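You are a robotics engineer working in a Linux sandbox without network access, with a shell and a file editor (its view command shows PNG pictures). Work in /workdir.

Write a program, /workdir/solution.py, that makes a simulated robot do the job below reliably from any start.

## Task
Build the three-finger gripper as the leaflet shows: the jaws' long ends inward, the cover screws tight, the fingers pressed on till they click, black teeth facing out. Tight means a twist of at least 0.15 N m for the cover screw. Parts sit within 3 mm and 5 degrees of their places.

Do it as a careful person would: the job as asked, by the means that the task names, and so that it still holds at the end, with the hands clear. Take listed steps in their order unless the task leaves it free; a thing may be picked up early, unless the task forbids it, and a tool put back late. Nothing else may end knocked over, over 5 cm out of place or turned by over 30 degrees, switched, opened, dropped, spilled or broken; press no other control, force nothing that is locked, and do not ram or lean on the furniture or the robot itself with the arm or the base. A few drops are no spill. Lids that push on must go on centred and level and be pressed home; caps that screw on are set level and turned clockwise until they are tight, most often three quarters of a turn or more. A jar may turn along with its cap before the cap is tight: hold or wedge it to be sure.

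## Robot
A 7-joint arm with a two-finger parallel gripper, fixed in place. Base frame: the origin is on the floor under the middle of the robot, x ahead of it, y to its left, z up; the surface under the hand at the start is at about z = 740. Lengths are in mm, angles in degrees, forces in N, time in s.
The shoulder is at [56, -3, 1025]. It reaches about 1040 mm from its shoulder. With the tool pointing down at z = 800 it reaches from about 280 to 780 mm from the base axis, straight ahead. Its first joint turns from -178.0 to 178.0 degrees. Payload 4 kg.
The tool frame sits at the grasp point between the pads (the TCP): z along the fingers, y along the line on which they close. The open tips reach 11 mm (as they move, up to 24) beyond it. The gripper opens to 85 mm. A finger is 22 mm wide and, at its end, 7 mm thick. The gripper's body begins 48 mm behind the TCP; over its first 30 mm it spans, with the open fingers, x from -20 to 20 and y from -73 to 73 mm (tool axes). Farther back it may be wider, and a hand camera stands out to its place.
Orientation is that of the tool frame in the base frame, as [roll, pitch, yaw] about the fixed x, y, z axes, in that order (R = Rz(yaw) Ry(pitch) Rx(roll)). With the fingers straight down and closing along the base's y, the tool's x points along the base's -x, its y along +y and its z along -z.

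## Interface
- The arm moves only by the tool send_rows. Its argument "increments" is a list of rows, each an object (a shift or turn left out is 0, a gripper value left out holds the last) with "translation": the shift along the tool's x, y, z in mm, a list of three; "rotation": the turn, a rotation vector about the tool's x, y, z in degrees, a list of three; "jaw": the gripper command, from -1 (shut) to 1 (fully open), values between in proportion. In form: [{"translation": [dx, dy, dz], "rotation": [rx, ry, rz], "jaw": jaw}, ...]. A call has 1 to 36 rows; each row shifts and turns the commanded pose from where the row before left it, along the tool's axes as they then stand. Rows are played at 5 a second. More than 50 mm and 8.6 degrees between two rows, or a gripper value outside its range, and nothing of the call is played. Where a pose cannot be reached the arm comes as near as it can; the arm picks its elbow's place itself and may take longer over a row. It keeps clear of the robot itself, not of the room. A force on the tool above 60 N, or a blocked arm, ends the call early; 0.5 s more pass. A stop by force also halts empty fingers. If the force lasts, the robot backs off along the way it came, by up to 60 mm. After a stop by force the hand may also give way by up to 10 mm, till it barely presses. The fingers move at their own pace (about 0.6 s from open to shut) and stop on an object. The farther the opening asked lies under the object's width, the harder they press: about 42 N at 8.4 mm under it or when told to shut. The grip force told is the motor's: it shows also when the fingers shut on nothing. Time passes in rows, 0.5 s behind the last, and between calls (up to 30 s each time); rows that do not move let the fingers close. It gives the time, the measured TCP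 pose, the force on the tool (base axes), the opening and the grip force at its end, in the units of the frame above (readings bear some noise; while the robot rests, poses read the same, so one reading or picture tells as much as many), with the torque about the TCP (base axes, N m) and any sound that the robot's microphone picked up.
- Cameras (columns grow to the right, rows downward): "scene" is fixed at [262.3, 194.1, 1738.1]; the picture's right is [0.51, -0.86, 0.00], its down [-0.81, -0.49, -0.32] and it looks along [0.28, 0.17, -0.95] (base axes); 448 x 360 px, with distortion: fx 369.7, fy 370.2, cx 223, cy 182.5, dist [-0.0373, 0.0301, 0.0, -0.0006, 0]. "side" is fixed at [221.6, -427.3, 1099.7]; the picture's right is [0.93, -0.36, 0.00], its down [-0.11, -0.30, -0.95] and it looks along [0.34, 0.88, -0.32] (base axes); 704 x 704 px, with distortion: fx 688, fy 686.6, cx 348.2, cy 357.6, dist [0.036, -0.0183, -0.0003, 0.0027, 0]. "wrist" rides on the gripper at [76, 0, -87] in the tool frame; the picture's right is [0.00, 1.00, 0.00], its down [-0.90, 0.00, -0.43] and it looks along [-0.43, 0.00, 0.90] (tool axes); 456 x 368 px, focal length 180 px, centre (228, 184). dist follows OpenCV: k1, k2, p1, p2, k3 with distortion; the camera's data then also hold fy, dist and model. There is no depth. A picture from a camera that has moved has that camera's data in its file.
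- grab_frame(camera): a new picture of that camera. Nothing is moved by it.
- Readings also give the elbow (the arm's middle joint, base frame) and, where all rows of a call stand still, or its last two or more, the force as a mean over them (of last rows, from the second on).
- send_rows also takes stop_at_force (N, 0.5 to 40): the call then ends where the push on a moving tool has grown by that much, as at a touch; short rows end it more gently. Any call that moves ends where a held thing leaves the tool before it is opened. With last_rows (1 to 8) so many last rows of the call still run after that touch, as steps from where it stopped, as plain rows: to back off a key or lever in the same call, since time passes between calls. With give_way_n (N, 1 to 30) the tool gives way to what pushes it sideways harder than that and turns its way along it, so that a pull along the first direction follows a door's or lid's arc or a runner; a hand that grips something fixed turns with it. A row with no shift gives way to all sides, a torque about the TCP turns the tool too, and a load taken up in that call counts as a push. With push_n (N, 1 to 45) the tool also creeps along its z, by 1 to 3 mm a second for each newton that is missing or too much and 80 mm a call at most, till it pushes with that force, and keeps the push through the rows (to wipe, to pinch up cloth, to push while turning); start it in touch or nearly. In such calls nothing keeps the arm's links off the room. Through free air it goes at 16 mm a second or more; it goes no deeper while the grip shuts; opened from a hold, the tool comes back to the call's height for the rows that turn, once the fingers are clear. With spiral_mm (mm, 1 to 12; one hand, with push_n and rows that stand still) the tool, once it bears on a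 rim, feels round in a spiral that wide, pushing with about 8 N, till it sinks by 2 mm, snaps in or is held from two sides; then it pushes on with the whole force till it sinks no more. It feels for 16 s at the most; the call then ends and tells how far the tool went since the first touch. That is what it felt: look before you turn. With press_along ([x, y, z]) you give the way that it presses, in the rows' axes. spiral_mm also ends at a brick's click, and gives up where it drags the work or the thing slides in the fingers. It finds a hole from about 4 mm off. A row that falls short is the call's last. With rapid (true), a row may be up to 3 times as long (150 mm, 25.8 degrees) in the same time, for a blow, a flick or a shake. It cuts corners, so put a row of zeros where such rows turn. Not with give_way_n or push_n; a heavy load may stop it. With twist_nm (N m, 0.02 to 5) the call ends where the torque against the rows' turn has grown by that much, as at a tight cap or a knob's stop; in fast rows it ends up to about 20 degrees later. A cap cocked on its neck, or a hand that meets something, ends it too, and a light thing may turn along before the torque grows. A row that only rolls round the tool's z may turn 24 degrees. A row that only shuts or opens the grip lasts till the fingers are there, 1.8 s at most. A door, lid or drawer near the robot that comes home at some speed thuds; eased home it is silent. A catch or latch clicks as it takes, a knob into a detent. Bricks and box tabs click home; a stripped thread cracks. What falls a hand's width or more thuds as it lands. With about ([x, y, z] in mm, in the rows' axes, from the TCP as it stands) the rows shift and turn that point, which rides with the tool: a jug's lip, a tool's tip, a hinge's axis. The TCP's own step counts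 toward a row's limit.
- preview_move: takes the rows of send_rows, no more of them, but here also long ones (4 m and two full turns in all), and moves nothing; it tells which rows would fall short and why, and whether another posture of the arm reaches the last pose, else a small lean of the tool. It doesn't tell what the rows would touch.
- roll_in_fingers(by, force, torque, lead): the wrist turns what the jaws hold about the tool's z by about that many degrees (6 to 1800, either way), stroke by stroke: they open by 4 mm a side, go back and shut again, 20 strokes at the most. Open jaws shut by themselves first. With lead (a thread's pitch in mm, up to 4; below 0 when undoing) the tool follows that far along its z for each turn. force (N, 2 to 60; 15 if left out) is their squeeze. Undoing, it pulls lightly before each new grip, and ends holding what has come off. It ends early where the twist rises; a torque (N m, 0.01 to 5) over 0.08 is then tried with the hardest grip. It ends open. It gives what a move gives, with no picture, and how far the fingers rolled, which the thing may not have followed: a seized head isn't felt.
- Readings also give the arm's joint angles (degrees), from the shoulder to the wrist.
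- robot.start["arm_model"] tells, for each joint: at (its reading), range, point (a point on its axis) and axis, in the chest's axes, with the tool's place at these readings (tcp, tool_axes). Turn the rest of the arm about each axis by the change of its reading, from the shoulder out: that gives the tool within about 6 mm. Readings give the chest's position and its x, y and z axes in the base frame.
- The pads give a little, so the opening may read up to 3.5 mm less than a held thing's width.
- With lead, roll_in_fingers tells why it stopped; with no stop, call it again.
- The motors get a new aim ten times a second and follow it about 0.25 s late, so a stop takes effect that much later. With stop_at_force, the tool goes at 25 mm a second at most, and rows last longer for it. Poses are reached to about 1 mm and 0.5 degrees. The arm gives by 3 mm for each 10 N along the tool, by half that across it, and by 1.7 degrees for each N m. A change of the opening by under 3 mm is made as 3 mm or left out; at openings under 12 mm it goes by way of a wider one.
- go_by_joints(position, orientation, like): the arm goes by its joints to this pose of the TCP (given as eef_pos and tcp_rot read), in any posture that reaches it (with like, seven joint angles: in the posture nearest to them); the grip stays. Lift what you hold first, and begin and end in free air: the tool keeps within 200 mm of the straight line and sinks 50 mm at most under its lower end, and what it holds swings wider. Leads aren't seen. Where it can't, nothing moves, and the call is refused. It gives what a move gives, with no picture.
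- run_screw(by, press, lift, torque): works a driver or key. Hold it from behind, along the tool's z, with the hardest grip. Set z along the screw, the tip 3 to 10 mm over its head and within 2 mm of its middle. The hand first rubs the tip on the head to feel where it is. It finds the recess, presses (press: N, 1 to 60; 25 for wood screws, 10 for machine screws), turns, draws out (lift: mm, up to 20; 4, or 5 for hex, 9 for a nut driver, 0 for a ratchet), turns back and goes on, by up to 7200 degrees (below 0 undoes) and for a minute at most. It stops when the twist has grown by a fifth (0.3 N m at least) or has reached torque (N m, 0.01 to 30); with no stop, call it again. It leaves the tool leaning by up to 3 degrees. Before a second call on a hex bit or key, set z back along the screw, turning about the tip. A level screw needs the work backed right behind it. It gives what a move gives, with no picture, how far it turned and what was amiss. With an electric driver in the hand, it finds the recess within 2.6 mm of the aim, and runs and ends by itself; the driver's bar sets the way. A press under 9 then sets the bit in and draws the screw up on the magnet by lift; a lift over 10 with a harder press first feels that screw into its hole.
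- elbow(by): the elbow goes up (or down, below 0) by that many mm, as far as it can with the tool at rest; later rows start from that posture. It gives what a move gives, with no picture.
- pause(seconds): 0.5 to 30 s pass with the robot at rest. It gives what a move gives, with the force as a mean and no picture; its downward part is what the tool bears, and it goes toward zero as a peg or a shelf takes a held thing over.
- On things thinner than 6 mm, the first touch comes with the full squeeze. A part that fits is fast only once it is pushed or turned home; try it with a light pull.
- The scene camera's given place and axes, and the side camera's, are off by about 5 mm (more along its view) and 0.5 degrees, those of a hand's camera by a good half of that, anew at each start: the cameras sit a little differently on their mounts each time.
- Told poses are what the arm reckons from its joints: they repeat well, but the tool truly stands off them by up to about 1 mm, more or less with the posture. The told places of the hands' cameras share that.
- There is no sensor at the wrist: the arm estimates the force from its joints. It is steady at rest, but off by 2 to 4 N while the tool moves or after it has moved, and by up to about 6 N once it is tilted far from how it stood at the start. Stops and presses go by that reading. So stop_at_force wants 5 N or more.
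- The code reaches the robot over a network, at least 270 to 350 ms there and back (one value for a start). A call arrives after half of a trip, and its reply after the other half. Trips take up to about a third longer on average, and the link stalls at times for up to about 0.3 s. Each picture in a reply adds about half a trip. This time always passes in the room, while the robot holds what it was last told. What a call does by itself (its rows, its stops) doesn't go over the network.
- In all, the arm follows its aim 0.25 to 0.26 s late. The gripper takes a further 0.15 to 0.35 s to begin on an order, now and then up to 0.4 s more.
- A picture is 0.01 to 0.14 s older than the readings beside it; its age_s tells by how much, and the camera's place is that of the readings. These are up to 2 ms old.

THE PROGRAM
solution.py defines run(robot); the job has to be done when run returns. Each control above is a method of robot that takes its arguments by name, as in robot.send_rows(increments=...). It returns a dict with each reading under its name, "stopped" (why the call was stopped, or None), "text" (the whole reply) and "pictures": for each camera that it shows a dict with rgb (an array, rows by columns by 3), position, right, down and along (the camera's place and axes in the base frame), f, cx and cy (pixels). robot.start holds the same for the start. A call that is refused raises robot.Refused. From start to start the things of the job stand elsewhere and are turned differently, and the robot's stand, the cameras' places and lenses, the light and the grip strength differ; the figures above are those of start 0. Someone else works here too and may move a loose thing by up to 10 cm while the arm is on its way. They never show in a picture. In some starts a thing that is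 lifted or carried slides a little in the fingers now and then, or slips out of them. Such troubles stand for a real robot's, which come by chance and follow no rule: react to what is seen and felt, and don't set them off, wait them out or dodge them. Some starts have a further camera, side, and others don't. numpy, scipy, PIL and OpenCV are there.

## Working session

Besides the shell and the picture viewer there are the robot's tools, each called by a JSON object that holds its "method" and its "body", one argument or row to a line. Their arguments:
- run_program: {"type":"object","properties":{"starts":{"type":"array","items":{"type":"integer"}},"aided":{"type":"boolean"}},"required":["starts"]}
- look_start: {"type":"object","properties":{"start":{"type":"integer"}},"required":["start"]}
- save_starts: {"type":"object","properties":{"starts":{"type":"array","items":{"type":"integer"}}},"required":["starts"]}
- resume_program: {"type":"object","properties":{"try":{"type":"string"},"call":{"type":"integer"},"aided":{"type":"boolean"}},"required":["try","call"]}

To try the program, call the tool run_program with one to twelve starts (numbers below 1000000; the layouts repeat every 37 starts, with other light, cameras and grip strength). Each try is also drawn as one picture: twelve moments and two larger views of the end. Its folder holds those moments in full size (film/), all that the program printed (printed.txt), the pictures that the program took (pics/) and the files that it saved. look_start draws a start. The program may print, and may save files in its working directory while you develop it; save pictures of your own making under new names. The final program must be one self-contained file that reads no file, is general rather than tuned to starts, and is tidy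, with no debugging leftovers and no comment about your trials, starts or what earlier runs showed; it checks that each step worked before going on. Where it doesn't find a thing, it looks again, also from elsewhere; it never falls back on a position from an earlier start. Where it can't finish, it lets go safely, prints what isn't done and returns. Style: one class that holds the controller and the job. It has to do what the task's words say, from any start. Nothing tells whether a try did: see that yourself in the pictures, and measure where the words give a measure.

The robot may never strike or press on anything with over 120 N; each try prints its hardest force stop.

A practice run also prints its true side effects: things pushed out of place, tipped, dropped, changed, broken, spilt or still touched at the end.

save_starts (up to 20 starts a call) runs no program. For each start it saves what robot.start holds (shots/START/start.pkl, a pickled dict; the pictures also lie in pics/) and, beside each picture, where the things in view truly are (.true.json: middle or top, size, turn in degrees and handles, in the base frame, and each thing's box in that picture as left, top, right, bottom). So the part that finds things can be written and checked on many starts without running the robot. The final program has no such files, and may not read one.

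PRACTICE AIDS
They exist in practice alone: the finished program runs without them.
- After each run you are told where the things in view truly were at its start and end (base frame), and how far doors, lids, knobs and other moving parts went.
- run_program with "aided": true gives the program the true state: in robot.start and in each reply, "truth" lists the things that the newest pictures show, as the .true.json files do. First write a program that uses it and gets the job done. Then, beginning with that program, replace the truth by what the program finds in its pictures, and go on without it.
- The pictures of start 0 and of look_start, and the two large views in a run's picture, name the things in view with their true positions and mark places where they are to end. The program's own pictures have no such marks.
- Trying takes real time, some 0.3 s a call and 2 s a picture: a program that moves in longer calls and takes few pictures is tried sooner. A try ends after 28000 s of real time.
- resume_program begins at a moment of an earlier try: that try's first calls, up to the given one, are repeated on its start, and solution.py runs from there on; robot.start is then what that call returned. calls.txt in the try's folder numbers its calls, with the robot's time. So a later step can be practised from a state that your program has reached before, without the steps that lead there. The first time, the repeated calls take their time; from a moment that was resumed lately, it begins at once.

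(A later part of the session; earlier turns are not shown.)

View /workdir/view/a.png

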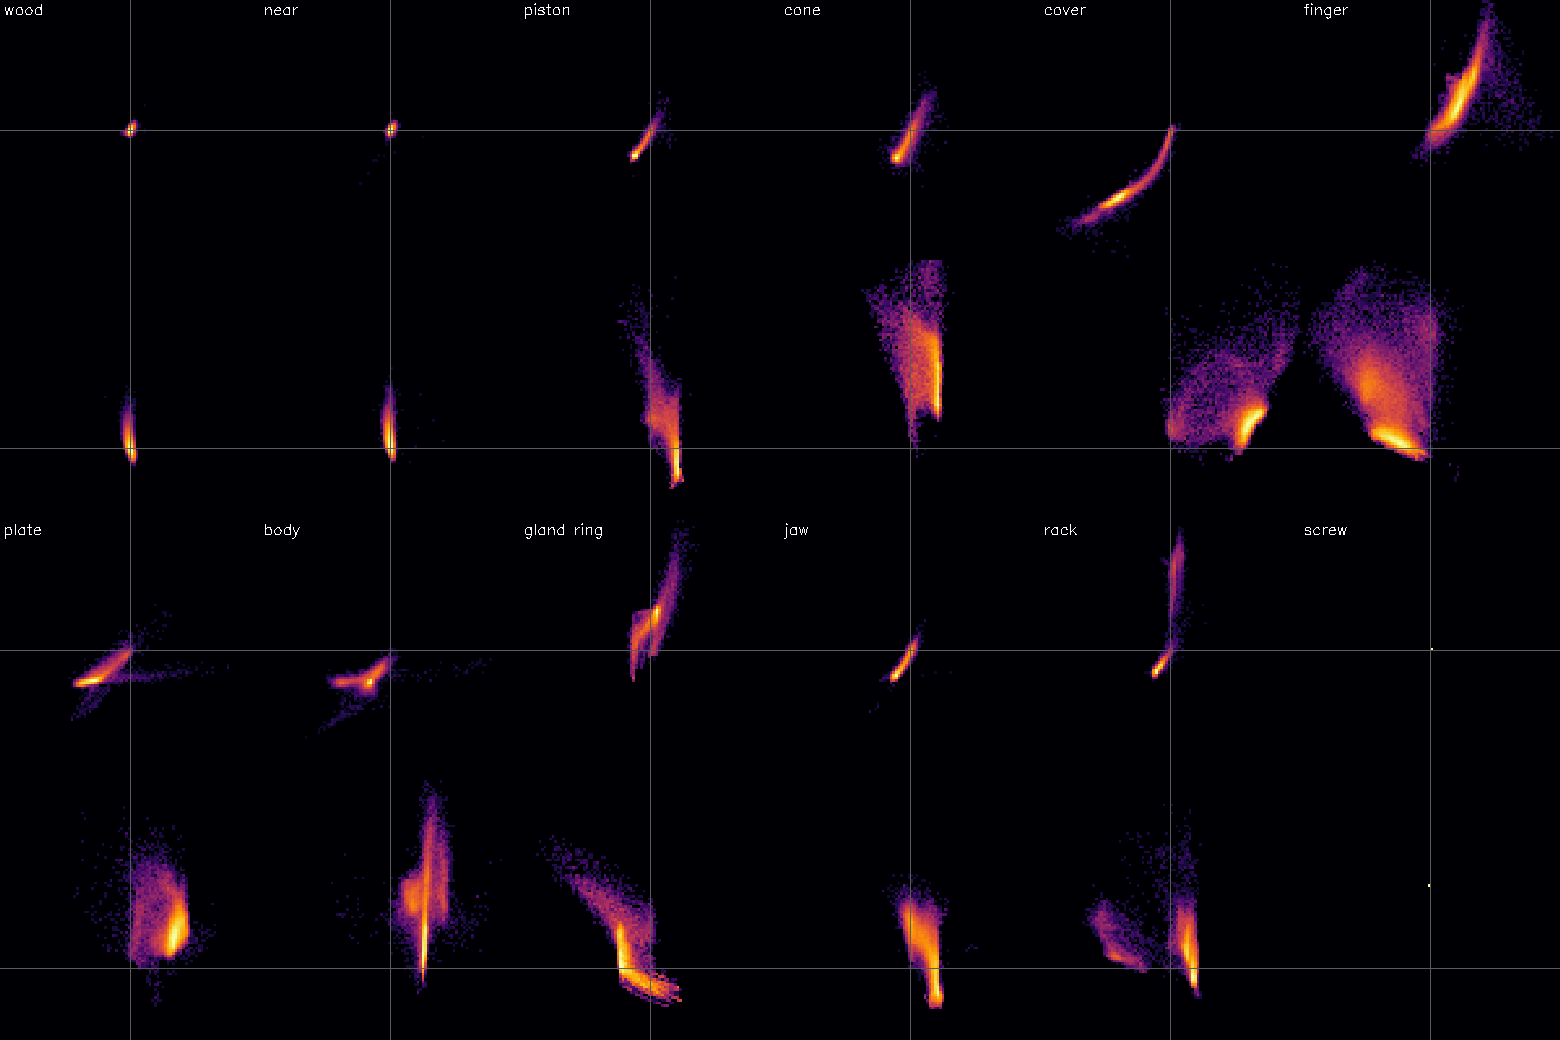

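```bash
cd /workdir && ls && wc -l src/* dev/*.py && cat src/00_head.py src/10_geo.py src/20_arm.py
```

```text
dev
pics
runs
shots
solution.py
src
start0
view
    8 src/00_head.py
  175 src/10_geo.py
   92 src/20_arm.py
   80 src/30_parts.py
  135 src/40_vision.py
    7 dev/build.py
   64 dev/collect.py
   24 dev/data.py
  179 dev/geo.py
   22 dev/kin.py
   79 dev/lib0.py
   14 dev/m1.py
   24 dev/m2.py
   34 dev/m3.py
   13 dev/mosaic.py
   14 dev/mosaic2.py
    7 dev/show.py
  498 dev/sol.py
    8 dev/stats.py
   16 dev/t1.py
   18 dev/t2.py
   59 dev/t3.py
   53 dev/t4.py
   35 dev/t5.py
   15 dev/tile.py
  108 dev/vis0.py
 1781 total
"""Builds the three-finger gripper from the parts on the bench."""
from functools import lru_cache
from types import SimpleNamespace as Record

import cv2
import numpy as np
from scipy import ndimage
from scipy.spatial.transform import Rotation
# ---------------------------------------------------------------- poses

def turn(vector):
    """Rotation matrix of a rotation vector in degrees."""
    return cv2.Rodrigues(np.radians(np.asarray(vector, float)))[0]


def turn_vector(matrix):
    return Rotation.from_matrix(matrix[:3, :3]).as_rotvec(degrees=True)


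def pose(position=(0, 0, 0), rotation=(0, 0, 0)):
    """4 x 4 pose from a position and a rotation vector or matrix."""
    result = np.eye(4)
    result[:3, :3] = turn(rotation) if np.ndim(rotation) == 1 else rotation
    result[:3, 3] = position
    return result


def spin(degrees):
    return pose(rotation=(0, 0, degrees))


def inverse(frame):
    return pose(-frame[:3, :3].T @ frame[:3, 3], frame[:3, :3].T)


def apply(frame, points):
    return np.asarray(points, float) @ frame[:3, :3].T + frame[:3, 3]


def shifted(frame, shift):
    return pose(frame[:3, 3] + shift, frame[:3, :3])


def unit(vectors):
    vectors = np.asarray(vectors, float)
    return vectors / np.maximum(np.linalg.norm(vectors, axis=-1, keepdims=True), 1e-9)


def heading(vector):
    return float(np.degrees(np.arctan2(vector[1], vector[0])))


def wrap(degrees, period=360.0):
    return (degrees + period / 2) % period - period / 2


# ---------------------------------------------------------------- solids

def drum(radius, bottom, top, top_radius=None, at=np.eye(4)):
    """A cylinder or a cone's frustum round the z axis of a frame."""
    top_radius = radius if top_radius is None else top_radius
    angle = np.radians(np.arange(0, 360, 15))
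    corners = [(size * np.cos(a), size * np.sin(a), z) for size, z in ((radius, bottom), (top_radius, top)) for a in angle]
    return Record(round=True, frame=at, back=inverse(at), radii=(radius, top_radius), ends=(bottom, top),
                  corners=apply(at, corners))


def prism(outline, bottom, top, at=np.eye(4)):
    """The convex hull of an outline in x and y, drawn out along z."""
    outline = cv2.convexHull(np.asarray(outline, np.float32))[:, 0].astype(float)
    normals = unit(np.roll(outline, -1, 0) - outline)[:, ::-1] * (1, -1)
    return Record(round=False, frame=at, back=inverse(at), outline=outline, normals=normals,
                  offsets=(normals * outline).sum(1), ends=(bottom, top),
                  corners=apply(at, [(x, y, z) for x, y in outline for z in (bottom, top)]))


def block(x, y, z, at=np.eye(4)):
    return prism([(x[0], y[0]), (x[1], y[0]), (x[1], y[1]), (x[0], y[1])], *z, at=at)


def piece_distance(piece, points):
    local = apply(piece.back, points)
    bottom, top = piece.ends
    height = local[..., 2]
    if piece.round:
        slope = (piece.radii[1] - piece.radii[0]) / (top - bottom)
        radius = piece.radii[0] + slope * (np.clip(height, bottom, top) - bottom)
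        side = (np.hypot(local[..., 0], local[..., 1]) - radius) / np.hypot(1, slope)
    else:
        side = (local[..., :2] @ piece.normals.T - piece.offsets).max(-1)
    return np.maximum(side, np.maximum(bottom - height, height - top))


def distance(shape, points):
    """Signed distance (a lower bound outside) from a shape, in its own frame."""
    result = np.min([piece_distance(piece, points) for piece in shape.solids], 0)
    for piece in shape.cuts:
        result = np.maximum(result, -piece_distance(piece, points))
    return result


def line_points(start, end, spacing):
    start, end = np.asarray(start, float), np.asarray(end, float)
    count = max(1, round(np.linalg.norm(end - start) / spacing))
    share = (np.arange(count)[:, None] + 0.5) / count
    return start + share * (end - start), np.tile(unit(end - start), (count, 1))


def piece_edges(piece, spacing):
    """Points on the edges of a piece, and the edges' directions there."""
    runs = []
    if piece.round:
        for radius, height in zip(piece.radii, piece.ends):
            count = max(12, round(2 * np.pi * radius / spacing))
            angle = 2 * np.pi * (np.arange(count) + 0.5) / count
            cos, sin, zero = np.cos(angle), np.sin(angle), np.zeros(count)
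            runs.append((np.c_[radius * cos, radius * sin, zero + height], np.c_[-sin, cos, zero]))
    else:
        for corner, following in zip(piece.outline, np.roll(piece.outline, -1, 0)):
            runs += [line_points([*corner, height], [*following, height], spacing) for height in piece.ends]
            runs.append(line_points([*corner, piece.ends[0]], [*corner, piece.ends[1]], spacing))
    points, directions = (np.vstack(column) for column in zip(*runs))
    return apply(piece.frame, points), directions @ piece.frame[:3, :3].T


def filled_share(shape, points, directions):
    """How much of a small circle round each edge point lies in the material."""
    first = unit(np.cross(directions, (0.31, 0.53, 0.79)))
    second = np.cross(directions, first)
    angle = np.linspace(0, 2 * np.pi, 36, endpoint=False)[:, None, None]
    return (distance(shape, points + 0.2 * (np.cos(angle) * first + np.sin(angle) * second)) < 0).mean(0)


def make_shape(solids, cuts=(), spacing=2.0):
    """Solids less cuts, with points along the creases that are left."""
    shape = Record(solids=list(solids), cuts=list(cuts), spacing=spacing)
    points, directions = (np.vstack(column) for column in
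                          zip(*(piece_edges(piece, spacing) for piece in [*solids, *cuts])))
    share = filled_share(shape, points, directions)
    crease = (share > 0.05) & (share < 0.95) & (np.abs(share - 0.5) > 0.07)
    shape.points, shape.directions = points[crease], directions[crease]
    shape.corners = np.vstack([piece.corners for piece in solids])
    shape.centre = (shape.corners.min(0) + shape.corners.max(0)) / 2
    shape.radius = np.linalg.norm(shape.corners - shape.centre, axis=1).max()
    return shape


def contour(shape, eye):
    """The shape's creases and its round sides' outlines as seen from an eye in its frame."""
    runs = []
    for piece in (piece for piece in shape.solids if piece.round):
        x, y, z = apply(piece.back, eye)
        (low, high), (bottom, top) = piece.radii, piece.ends
        level = (low + (high - low) * (z - bottom) / (top - bottom)) / max(np.hypot(x, y), 1e-6)
        if abs(level) < 0.95:
            for angle in np.arctan2(y, x) + np.arccos(level) * np.array([1, -1]):
                way = np.array([np.cos(angle), np.sin(angle)])
                runs.append(line_points(apply(piece.frame, [*(low * way), bottom]),
                                        apply(piece.frame, [*(high * way), top]), shape.spacing))
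    if not runs:
        return shape.points, shape.directions
    points, directions = (np.vstack(column) for column in zip(*runs))
    outside = np.abs(distance(shape, points)) < 0.1
    return np.vstack([shape.points, points[outside]]), np.vstack([shape.directions, directions[outside]])


def hidden(points, eye, shape, frame, margin):
    """Which points have a shape, grown by a margin, between them and the eye."""
    points, eye = apply(inverse(frame), points), apply(inverse(frame), eye)
    rays = unit(eye - points)
    along = ((shape.centre - points) * rays).sum(1)
    miss = np.linalg.norm(points + along[:, None] * rays - shape.centre, axis=1)
    reach = shape.radius + max(margin, 0) + 1
    run = np.maximum(along - reach, 0.8)
    limit = np.minimum(along + reach, np.linalg.norm(eye - points, axis=1))
    result = np.zeros(len(points), bool)
    live = np.flatnonzero((miss < reach) & (run < limit))
    while len(live):
        gap = distance(shape, points[live] + run[live, None] * rays[live]) - margin
        result[live[gap < 0]] = True
        run[live] += np.maximum(gap, 1.2)
        live = live[(gap >= 0) & (run[live] < limit[live])]
    return result
# ---------------------------------------------------------------- the arm

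SHOULDER = np.array([60.0, 0.0, 1024.7])
UPPER_ARM, FOREARM, HAND = 420.8, 314.3, 309.6
JOINT_LOW = np.array([-165, -115, -165, 16, -165, -108, -160])
JOINT_HIGH = np.array([165, 115, 165, 138, 165, 108, 160])
TOOL_DOWN = np.diag([1.0, -1.0, -1.0])
WIDEST = 85.0


def tool_pose(position, side, lean=0.0, roll=0.0):
    """The tool pointing down, its camera toward the heading side; a lean swings the camera up."""
    return pose(position, turn((0, 0, side)) @ turn((0, -lean, 0)) @ turn((roll, 0, 0)) @ TOOL_DOWN)


def polar(tool):
    """A tool pose as azimuth, radius, height, twist against the azimuth, lean and roll."""
    side, pitch, roll = Rotation.from_matrix(tool[:3, :3] @ TOOL_DOWN).as_euler('ZYX', degrees=True)
    azimuth = heading(tool[:3, 3])
    return np.array([azimuth, np.hypot(*tool[:2, 3]), tool[2, 3], wrap(side - azimuth), -pitch, roll])


def from_polar(azimuth, radius, height, twist, lean=0.0, roll=0.0):
    return tool_pose(apply(spin(azimuth), (radius, 0, height)), azimuth + twist, lean, roll)


def path(start, end, stride, swing=8.0):
    """Poses from start to end that go round the base and never wind the last joint past its stop."""
    first, last = polar(start), polar(end)
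    change = last - first
    length = np.linalg.norm([np.radians(change[0]) * max(first[1], last[1]), change[1], change[2]])
    angle = abs(change[0] + change[3]) + abs(change[4]) + abs(change[5])
    count = int(max(1, np.ceil(length / stride - 1e-6), np.ceil(angle / swing)))
    return [from_polar(*(first + change * step / count)) for step in range(1, count + 1)]


def rows_through(start, poses):
    steps = [inverse(before) @ after for before, after in zip([start, *poses], poses)]
    return [{'translation': step[:3, 3].tolist(), 'rotation': turn_vector(step).tolist()} for step in steps]


def joints_for(tool):
    """Joint angles with the elbow on top, or None beyond reach."""
    reach = tool[:3, 3] - HAND * tool[:3, 2] - SHOULDER
    span = np.linalg.norm(reach)
    if not UPPER_ARM - FOREARM < span < UPPER_ARM + FOREARM:
        return None
    elbow = np.degrees(np.arccos((span ** 2 - UPPER_ARM ** 2 - FOREARM ** 2) / (2 * UPPER_ARM * FOREARM)))
    shoulder = np.degrees(np.arccos(reach[2] / span)
                          - np.arccos((span ** 2 + UPPER_ARM ** 2 - FOREARM ** 2) / (2 * span * UPPER_ARM)))
    wrist = (turn((0, 0, heading(reach))) @ turn((0, shoulder + elbow, 0))).T @ tool[:3, :3] * (-1, -1, 1)
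    first = wrap(heading(wrist[:, 2]), 180)
    wrist = turn((0, 0, -first)) @ wrist
    bend = np.degrees(np.arctan2(wrist[0, 2], wrist[2, 2]))
    return np.array([heading(reach), shoulder, 0, elbow, -first, bend, -heading(wrist[1, 1::-1])])


def strain(tool):
    """How awkward a pose is for the arm; infinite where it is beyond the joints."""
    joints = joints_for(tool)
    if joints is None or (joints < JOINT_LOW).any() or (joints > JOINT_HIGH).any() or abs(polar(tool)[3]) > 160:
        return np.inf
    return (max(0, 45 - joints[3]) / 15) ** 2 + (max(0, 25 - joints[5]) / 20) ** 2 + (joints[6] / 110) ** 4


def tip_length(opening):
    """How far the finger tips stand out beyond the tool's origin."""
    return np.sqrt(57.15 ** 2 - (opening / 2 - 6.5) ** 2) - 33.3


ACROSS_X = pose(rotation=(0, 90, 0)) @ spin(90)
ACROSS_Y = pose(rotation=(90, 0, 0))


@lru_cache(maxsize=None)
def fingers_shape(narrow, wide):
    """The room that the fingers and the palm take up between two openings, in the tool's frame."""
    inner, outer, short, long = narrow / 2, wide / 2, tip_length(wide), tip_length(narrow)
    pad = [(inner, long), (outer + 7, long), (outer + 7, short - 38), (inner, short - 38)]
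    back = [(inner, long - 6), (outer + 11, long - 6), (outer + 14, long - 12), (outer + 14, short - 42),
            (inner, short - 42)]
    links = [(inner, long - 38), (outer + 14, long - 38), (outer + 32, long - 46), (outer + 32, short - 56),
             (68, -58 - 0.28 * narrow), (68, -92), (8, -92), (8, -77)]
    solids = [block((-20, 20), (-42, 42), (-92, -48))]
    for hand in (1, -1):
        solids += [prism(np.multiply(outline, (hand, 1)), -half, half, ACROSS_X)
                   for outline, half in ((pad, 11), (back, 8), (links, 15))]
    return make_shape(solids, spacing=4)


WRIST = make_shape([drum(40, -150, -70), drum(49, -330, -150), block((-57, 0), (-19, 19), (-120, -73)),
                    block((0, 97), (-27, 27), (-118, -73)), block((0, 90), (-50, 50), (-175, -125))], spacing=9)
```

```bash
cd /workdir && cat src/30_parts.py src/40_vision.py
```

```text
# ---------------------------------------------------------------- the parts

TABLE = 740.0
HOUSING_TOP = 72.0
SCREW_PITCH = 1.25
UPRIGHT = (0, 0, -1)
X_AXIS, Y_AXIS, Z_AXIS = np.eye(3)
THIRDS = [spin(angle) for angle in (0, 120, 240)]
HOLES = [third @ spin(60) @ pose((44, 0, 0)) for third in THIRDS]
POSTS = [third @ pose((42, 0, 0)) for third in THIRDS]


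def rest_pose(shape, down):
    """How a shape lies on a level top at height zero with one of its own directions pointing down."""
    axis = np.cross(unit(down), UPRIGHT)
    angle = np.degrees(np.arccos(np.dot(unit(down), UPRIGHT)))
    frame = pose(rotation=(unit(axis) if axis.any() else X_AXIS) * angle)
    return shifted(frame, -np.array([*apply(frame, shape.centre)[:2], apply(frame, shape.corners)[:, 2].min()]))


def pinch(point, axis, width, depths, cost=0.0):
    """A way to hold a part: the pads close on a point along an axis, their tips a depth beyond that point."""
    return Record(point=np.array(point, float), axis=axis, width=width, depths=depths, cost=cost)


def make_kind(name, shape, colours, count=1, period=360, falls=(), pinches=(), seats=(), entry=0.0, drop=0.0):
    """period: the turn after which it looks the same, 0 if round; falls: how it may lie when not upright;
    seats: its places on the housing; entry: how far above a seat it first meets something;
    drop: how far above a seat the fingers have to let it go."""
    return Record(name=name, shape=shape, colours=colours, count=count, period=period, pinches=pinches, seats=seats,
                  rests=[rest_pose(shape, down) for down in (UPRIGHT, *falls)], entry=entry, drop=drop)


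HOUSING = make_kind('housing', make_shape(
    [block((-78.2, 78.2), (-78.2, 78.2), (0, 9.5)), drum(59.8, 9.5, HOUSING_TOP),
     *(drum(5.5, 9.5, 15, at=spin(angle) @ pose((65, 65, 0))) for angle in range(0, 360, 90))],
    [drum(28.3, 49.5, 73), drum(25.2, 32, 50), *(block((10, 56), (-9.7, 9.7), (58, 73), third) for third in THIRDS),
     *(drum(3.9, 58, 73, at=hole) for hole in HOLES)], 2.5), ('teal', 'steel', 'black'))
FITTINGS = make_shape([drum(6.5, 58, 79, at=spin(angle) @ pose((0, 0, height), (0, 90, 0)))
                       for angle, height in ((155, 25), (205, 45))], spacing=3)
RACK = make_kind('rack', make_shape(
    [block((-14, 14), (-113, 60), (0, 36)), block((-14, 14), (-128, 75), (0, 4)),
     drum(3.5, 36, 90, at=pose((0, -98, 0))), drum(7, 90, 100, at=pose((0, -98, 0))),
     block((-37, 37), (-106, -90), (100, 114))], spacing=3), ('steel', 'gold', 'black'))
RACK_SLOTS = [pose((0, offset, 22)) for offset in (36, 0, -36)]

PISTON = make_kind(
    'piston', make_shape([drum(24.5, 0, 12), drum(6.9, 12, 65)]), ('steel',), period=0, falls=[(0.957, 0, 0.29)],
    pinches=[pinch((0, 0, 55), None, 14, (12, 6, 2))], seats=[pose((0, 0, 32))], entry=40)
RING = make_kind(
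    'gland ring', make_shape([drum(26.8, 0, 8)], [drum(8, -1, 9)]), ('gold',), period=0,
    pinches=[pinch((0, 0, 4), None, 55, (2.3, 1.5, 0.5, -0.5))], seats=[pose((0, 0, 50))], entry=47, drop=20)
CONE = make_kind(
    'cone', make_shape([drum(18.8, 0, 7), drum(18.8, 7, 14, 15)], [drum(7.5, -1, 15)], 1.5), ('black',), period=0,
    pinches=[pinch((0, 0, 3.5), None, 38, (1.8, 1, 0, -1))], seats=[pose((0, 0, 58))], entry=39, drop=12)
JAW = make_kind(
    'jaw', make_shape([prism([(-21.5, 0), (12.8, 0), (12.8, 14), (-26, 14), (-26, 11), (-21.5, 3)], -8.9, 8.9, ACROSS_Y),
                       block((-7.7, 7.7), (-5.7, 5.7), (14, 34))], spacing=1.5), ('steel',), count=3,
    falls=[(0, 1, 0), (0, -1, 0), (1, 0, 0), (-0.74, 0, 0.67)],
    pinches=[pinch((0, 0, 26), Y_AXIS, 12, (8, 5, 2, -1)), pinch((0, 0, 26), X_AXIS, 16, (8, 5, 2, -1), 0.7),
             pinch((-4, 0, 7), Y_AXIS, 18, (8, 4, 1), 2)],
    seats=[shifted(post, (0, 0, 58)) for post in POSTS], entry=14)
COVER = make_kind(
    'cover', make_shape([drum(59.8, 0, 6), drum(14.7, 6, 20)],
                        [drum(7.4, -1, 21), *(block((31, 53.5), (-7.3, 7.3), (-1, 7), third) for third in THIRDS),
                         *(drum(4.7, -1, 7, at=hole) for hole in HOLES)]), ('blue',), period=120,
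    pinches=[pinch((0, 0, 14), None, 30, (6, 4, 2, 0))], seats=[pose((0, 0, HOUSING_TOP))], entry=25)
SCREW = make_kind(
    'screw', make_shape([drum(3.9, 0, 14), drum(6.3, 14, 22)], [drum(3.6, 18, 23)], 1.2), ('black',), count=3, period=0,
    falls=[(0.985, 0, -0.17), (0, 0, 1)], pinches=[pinch((0, 0, 18), None, 13, (4, 2, 0.5, -1))],
    seats=[shifted(hole, (0, 0, 71)) for hole in HOLES], entry=7)
FINGER = make_kind(
    'finger', make_shape([block((-14, 14), (-11, 11), (0, 18.8)), block((-14, -6), (-8.8, 8.8), (30, 56)),
                          prism([(-14, 18.8), (2, 18.8), (-6, 30), (-14, 30)], -8.8, 8.8, ACROSS_Y),
                          block((-6, -4.1), (-8, 8), (30.5, 54.3))], [block((-8.8, 8.8), (-7.2, 7.2), (-1, 14))], 1.5),
    ('orange',), count=3, falls=[(0, -1, 0.055), (0, 1, 0.055), (-1, 0, 0), (0.89, 0, 0.455)],
    pinches=[pinch((-2, 0, 10), Y_AXIS, 22, (5, 2, -1)), pinch((0, 0, 9), X_AXIS, 28, (7, 4, 1, -2), 0.3),
             pinch((-9, 0, 28), Z_AXIS, 56, (7, 4, 1, -2), 1.5), pinch((-9, 0, 43), X_AXIS, 10, (7, 4, 1, -2), 2)],
    seats=[shifted(post, (0, 0, 78)) for post in POSTS], entry=14)
LOOSE = [COVER, FINGER, RING, PISTON, CONE, JAW]
# ---------------------------------------------------------------- pictures

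def make_view(picture, tool, opening, mount):
    """A picture of the hand's camera; mount is how the camera sits against its told place."""
    axes = Rotation.from_matrix(np.array([picture['right'], picture['down'], picture['along']]).T).as_matrix()
    told = pose(picture['position'], axes)
    image = cv2.GaussianBlur(np.asarray(picture['rgb'], np.float32), (0, 0), 0.5)
    return Record(told=told, frame=told @ mount, focal=picture['f'], image=image, size=image.shape[:2],
                  centre=np.array([picture['cx'], picture['cy']]) - 0.5,
                  hand=Record(shape=fingers_shape(round(opening), round(opening)), frame=tool))


def to_pixels(view, local):
    return local[..., :2] / np.maximum(local[..., 2:], 1.0) * view.focal + view.centre


def project(view, points):
    return to_pixels(view, apply(inverse(view.frame), points))


def on_level(view, pixels, height):
    """Where the rays through pixels meet a level plane; far away for those that never do."""
    flat = (np.asarray(pixels, float) - view.centre) / view.focal
    rays = np.concatenate([flat, np.ones_like(flat[..., :1])], -1) @ view.frame[:3, :3].T
    return view.frame[:3, 3] + rays * (height - view.frame[2, 3]) / np.minimum(rays[..., 2:], -1e-3)


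def inside(view, pixels, border=0):
    return ((pixels >= border) & (pixels <= np.array(view.size[::-1]) - 1 - border)).all(-1)


def paint(mask, view, shape, frame, origin=(0, 0)):
    """Fills a shape's silhouette into a mask whose corner lies at a pixel of the view."""
    local = inverse(view.frame) @ frame
    for piece in shape.solids:
        corners = apply(local, piece.corners)
        if corners[:, 2].min() > 5:
            outline = np.round((to_pixels(view, corners) - origin) * 8).astype(np.int32)
            cv2.fillConvexPoly(mask, cv2.convexHull(outline), 1, shift=3)
    return mask


def covered(view, bodies, grow):
    mask = np.zeros(view.size, np.uint8)
    for body in bodies:
        paint(mask, view, body.shape, body.frame)
    return cv2.dilate(mask, np.ones((2 * grow + 1,) * 2, np.uint8)) > 0


def seen_edges(view, shape, frame, blockers):
    eye = view.frame[:3, 3]
    points, directions = contour(shape, apply(inverse(frame), eye))
    placed = apply(frame, points)
    keep = np.flatnonzero(inside(view, project(view, placed), 3))
    keep = keep[~hidden(placed[keep], eye, shape, frame, -0.15)]
    for body in (view.hand, *blockers):
        keep = keep[~hidden(placed[keep], eye, body.shape, body.frame, 1.0 if body is view.hand else -0.15)]
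    return points[keep], directions[keep]


def nearest_edges(view, pixels, normals, reach):
    """How far along each normal the likeliest edge of the picture lies, and its contrast."""
    steps = np.arange(-reach - 1, reach + 1.01, 0.5)
    tangents = normals[:, ::-1] * (1, -1)
    profile = 0
    for along in (-1, 0, 1):
        grid = ((pixels + along * tangents)[:, None] + steps[:, None] * normals[:, None]).astype(np.float32)
        profile = profile + cv2.remap(view.image, grid, None, cv2.INTER_CUBIC, borderMode=cv2.BORDER_REPLICATE) / 3
    slope = np.linalg.norm(profile[:, 2:] - profile[:, :-2], axis=2) / np.sqrt(3)
    before, middle, after = slope[:, :-2], slope[:, 1:-1], slope[:, 2:]
    steps = steps[2:-2]
    merit = np.where((middle >= before) & (middle > after), np.minimum(middle, 25), 0)
    merit = merit * np.exp(-0.5 * (steps / (0.6 * reach)) ** 2)
    best = np.arange(len(pixels)), merit.argmax(1)
    bend = np.minimum(before[best] - 2 * middle[best] + after[best], -1e-6)
    offset = steps[best[1]] + np.clip(0.25 * (before[best] - after[best]) / bend, -0.5, 0.5)
    return offset, np.where(merit[best] > 0, middle[best], 0)


def fit_edges(shape, views, place, spread, reaches=(4, 2.5, 1.5, 1.5), blockers=()):
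    """Lays a shape's edges on those of the pictures.

    place(values, index) is the shape's pose as seen through views[index].frame, and spread is how far each value
    is expected from zero. Gives the values, the share of the edges that was found and their number.
    """
    spread = np.asarray(spread, float)
    values = np.zeros(len(spread))
    for round_number, reach in enumerate(reaches):
        if round_number % 2 == 0:
            edges = [seen_edges(view, shape, place(values, index), blockers) for index, view in enumerate(views)]
        slopes, offsets, weights, lengths = [], [], [], []
        for index, (view, (points, directions)) in enumerate(zip(views, edges)):
            if not len(points):
                continue
            pixels = project(view, apply(place(values, index), points))
            tangents = project(view, apply(place(values, index), points + directions * shape.spacing)) - pixels
            normals = unit(tangents)[:, ::-1] * (1, -1)
            offset, contrast = nearest_edges(view, pixels, normals, reach)
            slopes.append(np.array([((project(view, apply(place(values + nudge, index), points)) - pixels) * normals).sum(1)
                                    for nudge in 0.01 * np.eye(len(values))]).T / 0.01)
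            offsets.append(offset)
            weights.append(np.clip((contrast - 2) / 10, 0, 1))
            lengths.append(np.minimum(np.linalg.norm(tangents, axis=1), 2) / 2)
        if not slopes:
            return Record(values=values, support=0.0, length=0.0)
        slope, offset, weight, length = (np.concatenate(column) for column in (slopes, offsets, weights, lengths))
        step = np.zeros(len(values))
        for _ in range(6):
            miss = offset - slope @ step
            trust = weight * length / (1 + (miss / (0.25 * reach)) ** 2)
            step = np.linalg.solve(slope.T @ (slope * trust[:, None]) + np.diag(spread ** -2.0),
                                   slope.T @ (trust * offset) - values / spread ** 2)
        values = values + step
    support = (weight * length * np.exp(-(miss / 0.7) ** 2)).sum() / length.sum()
    return Record(values=values, support=float(support), length=float(2 * length.sum()))


def moved(frame, values):
    """A pose shifted by values[:3] and turned about its own origin by values[3:], in base axes."""
    return pose(frame[:3, 3] + values[:3], turn(values[3:]) @ frame[:3, :3])


def calibrate(shape, frame, views, blockers=()):
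    """The camera's true seat on the hand, and a shape's pose, from views of it from several sides."""
    def seat(values):
        return pose(values[:3], values[3:6])

    def place(values, index):
        slack = values[12 + 6 * index:18 + 6 * index]
        view = views[index]
        return view.frame @ inverse(moved(view.told @ seat(values), slack)) @ moved(frame, values[6:12])

    spread = [4, 4, 4, 0.4, 0.4, 0.4] + [10, 10, 0.1, 0.1, 0.1, 5] + [0.4, 0.4, 0.4, 0.06, 0.06, 0.06] * len(views)
    found = fit_edges(shape, views, place, spread, (9, 7, 5, 3, 2, 1.5, 1.5), blockers)
    return seat(found.values), moved(frame, found.values[6:12]), found.support
```

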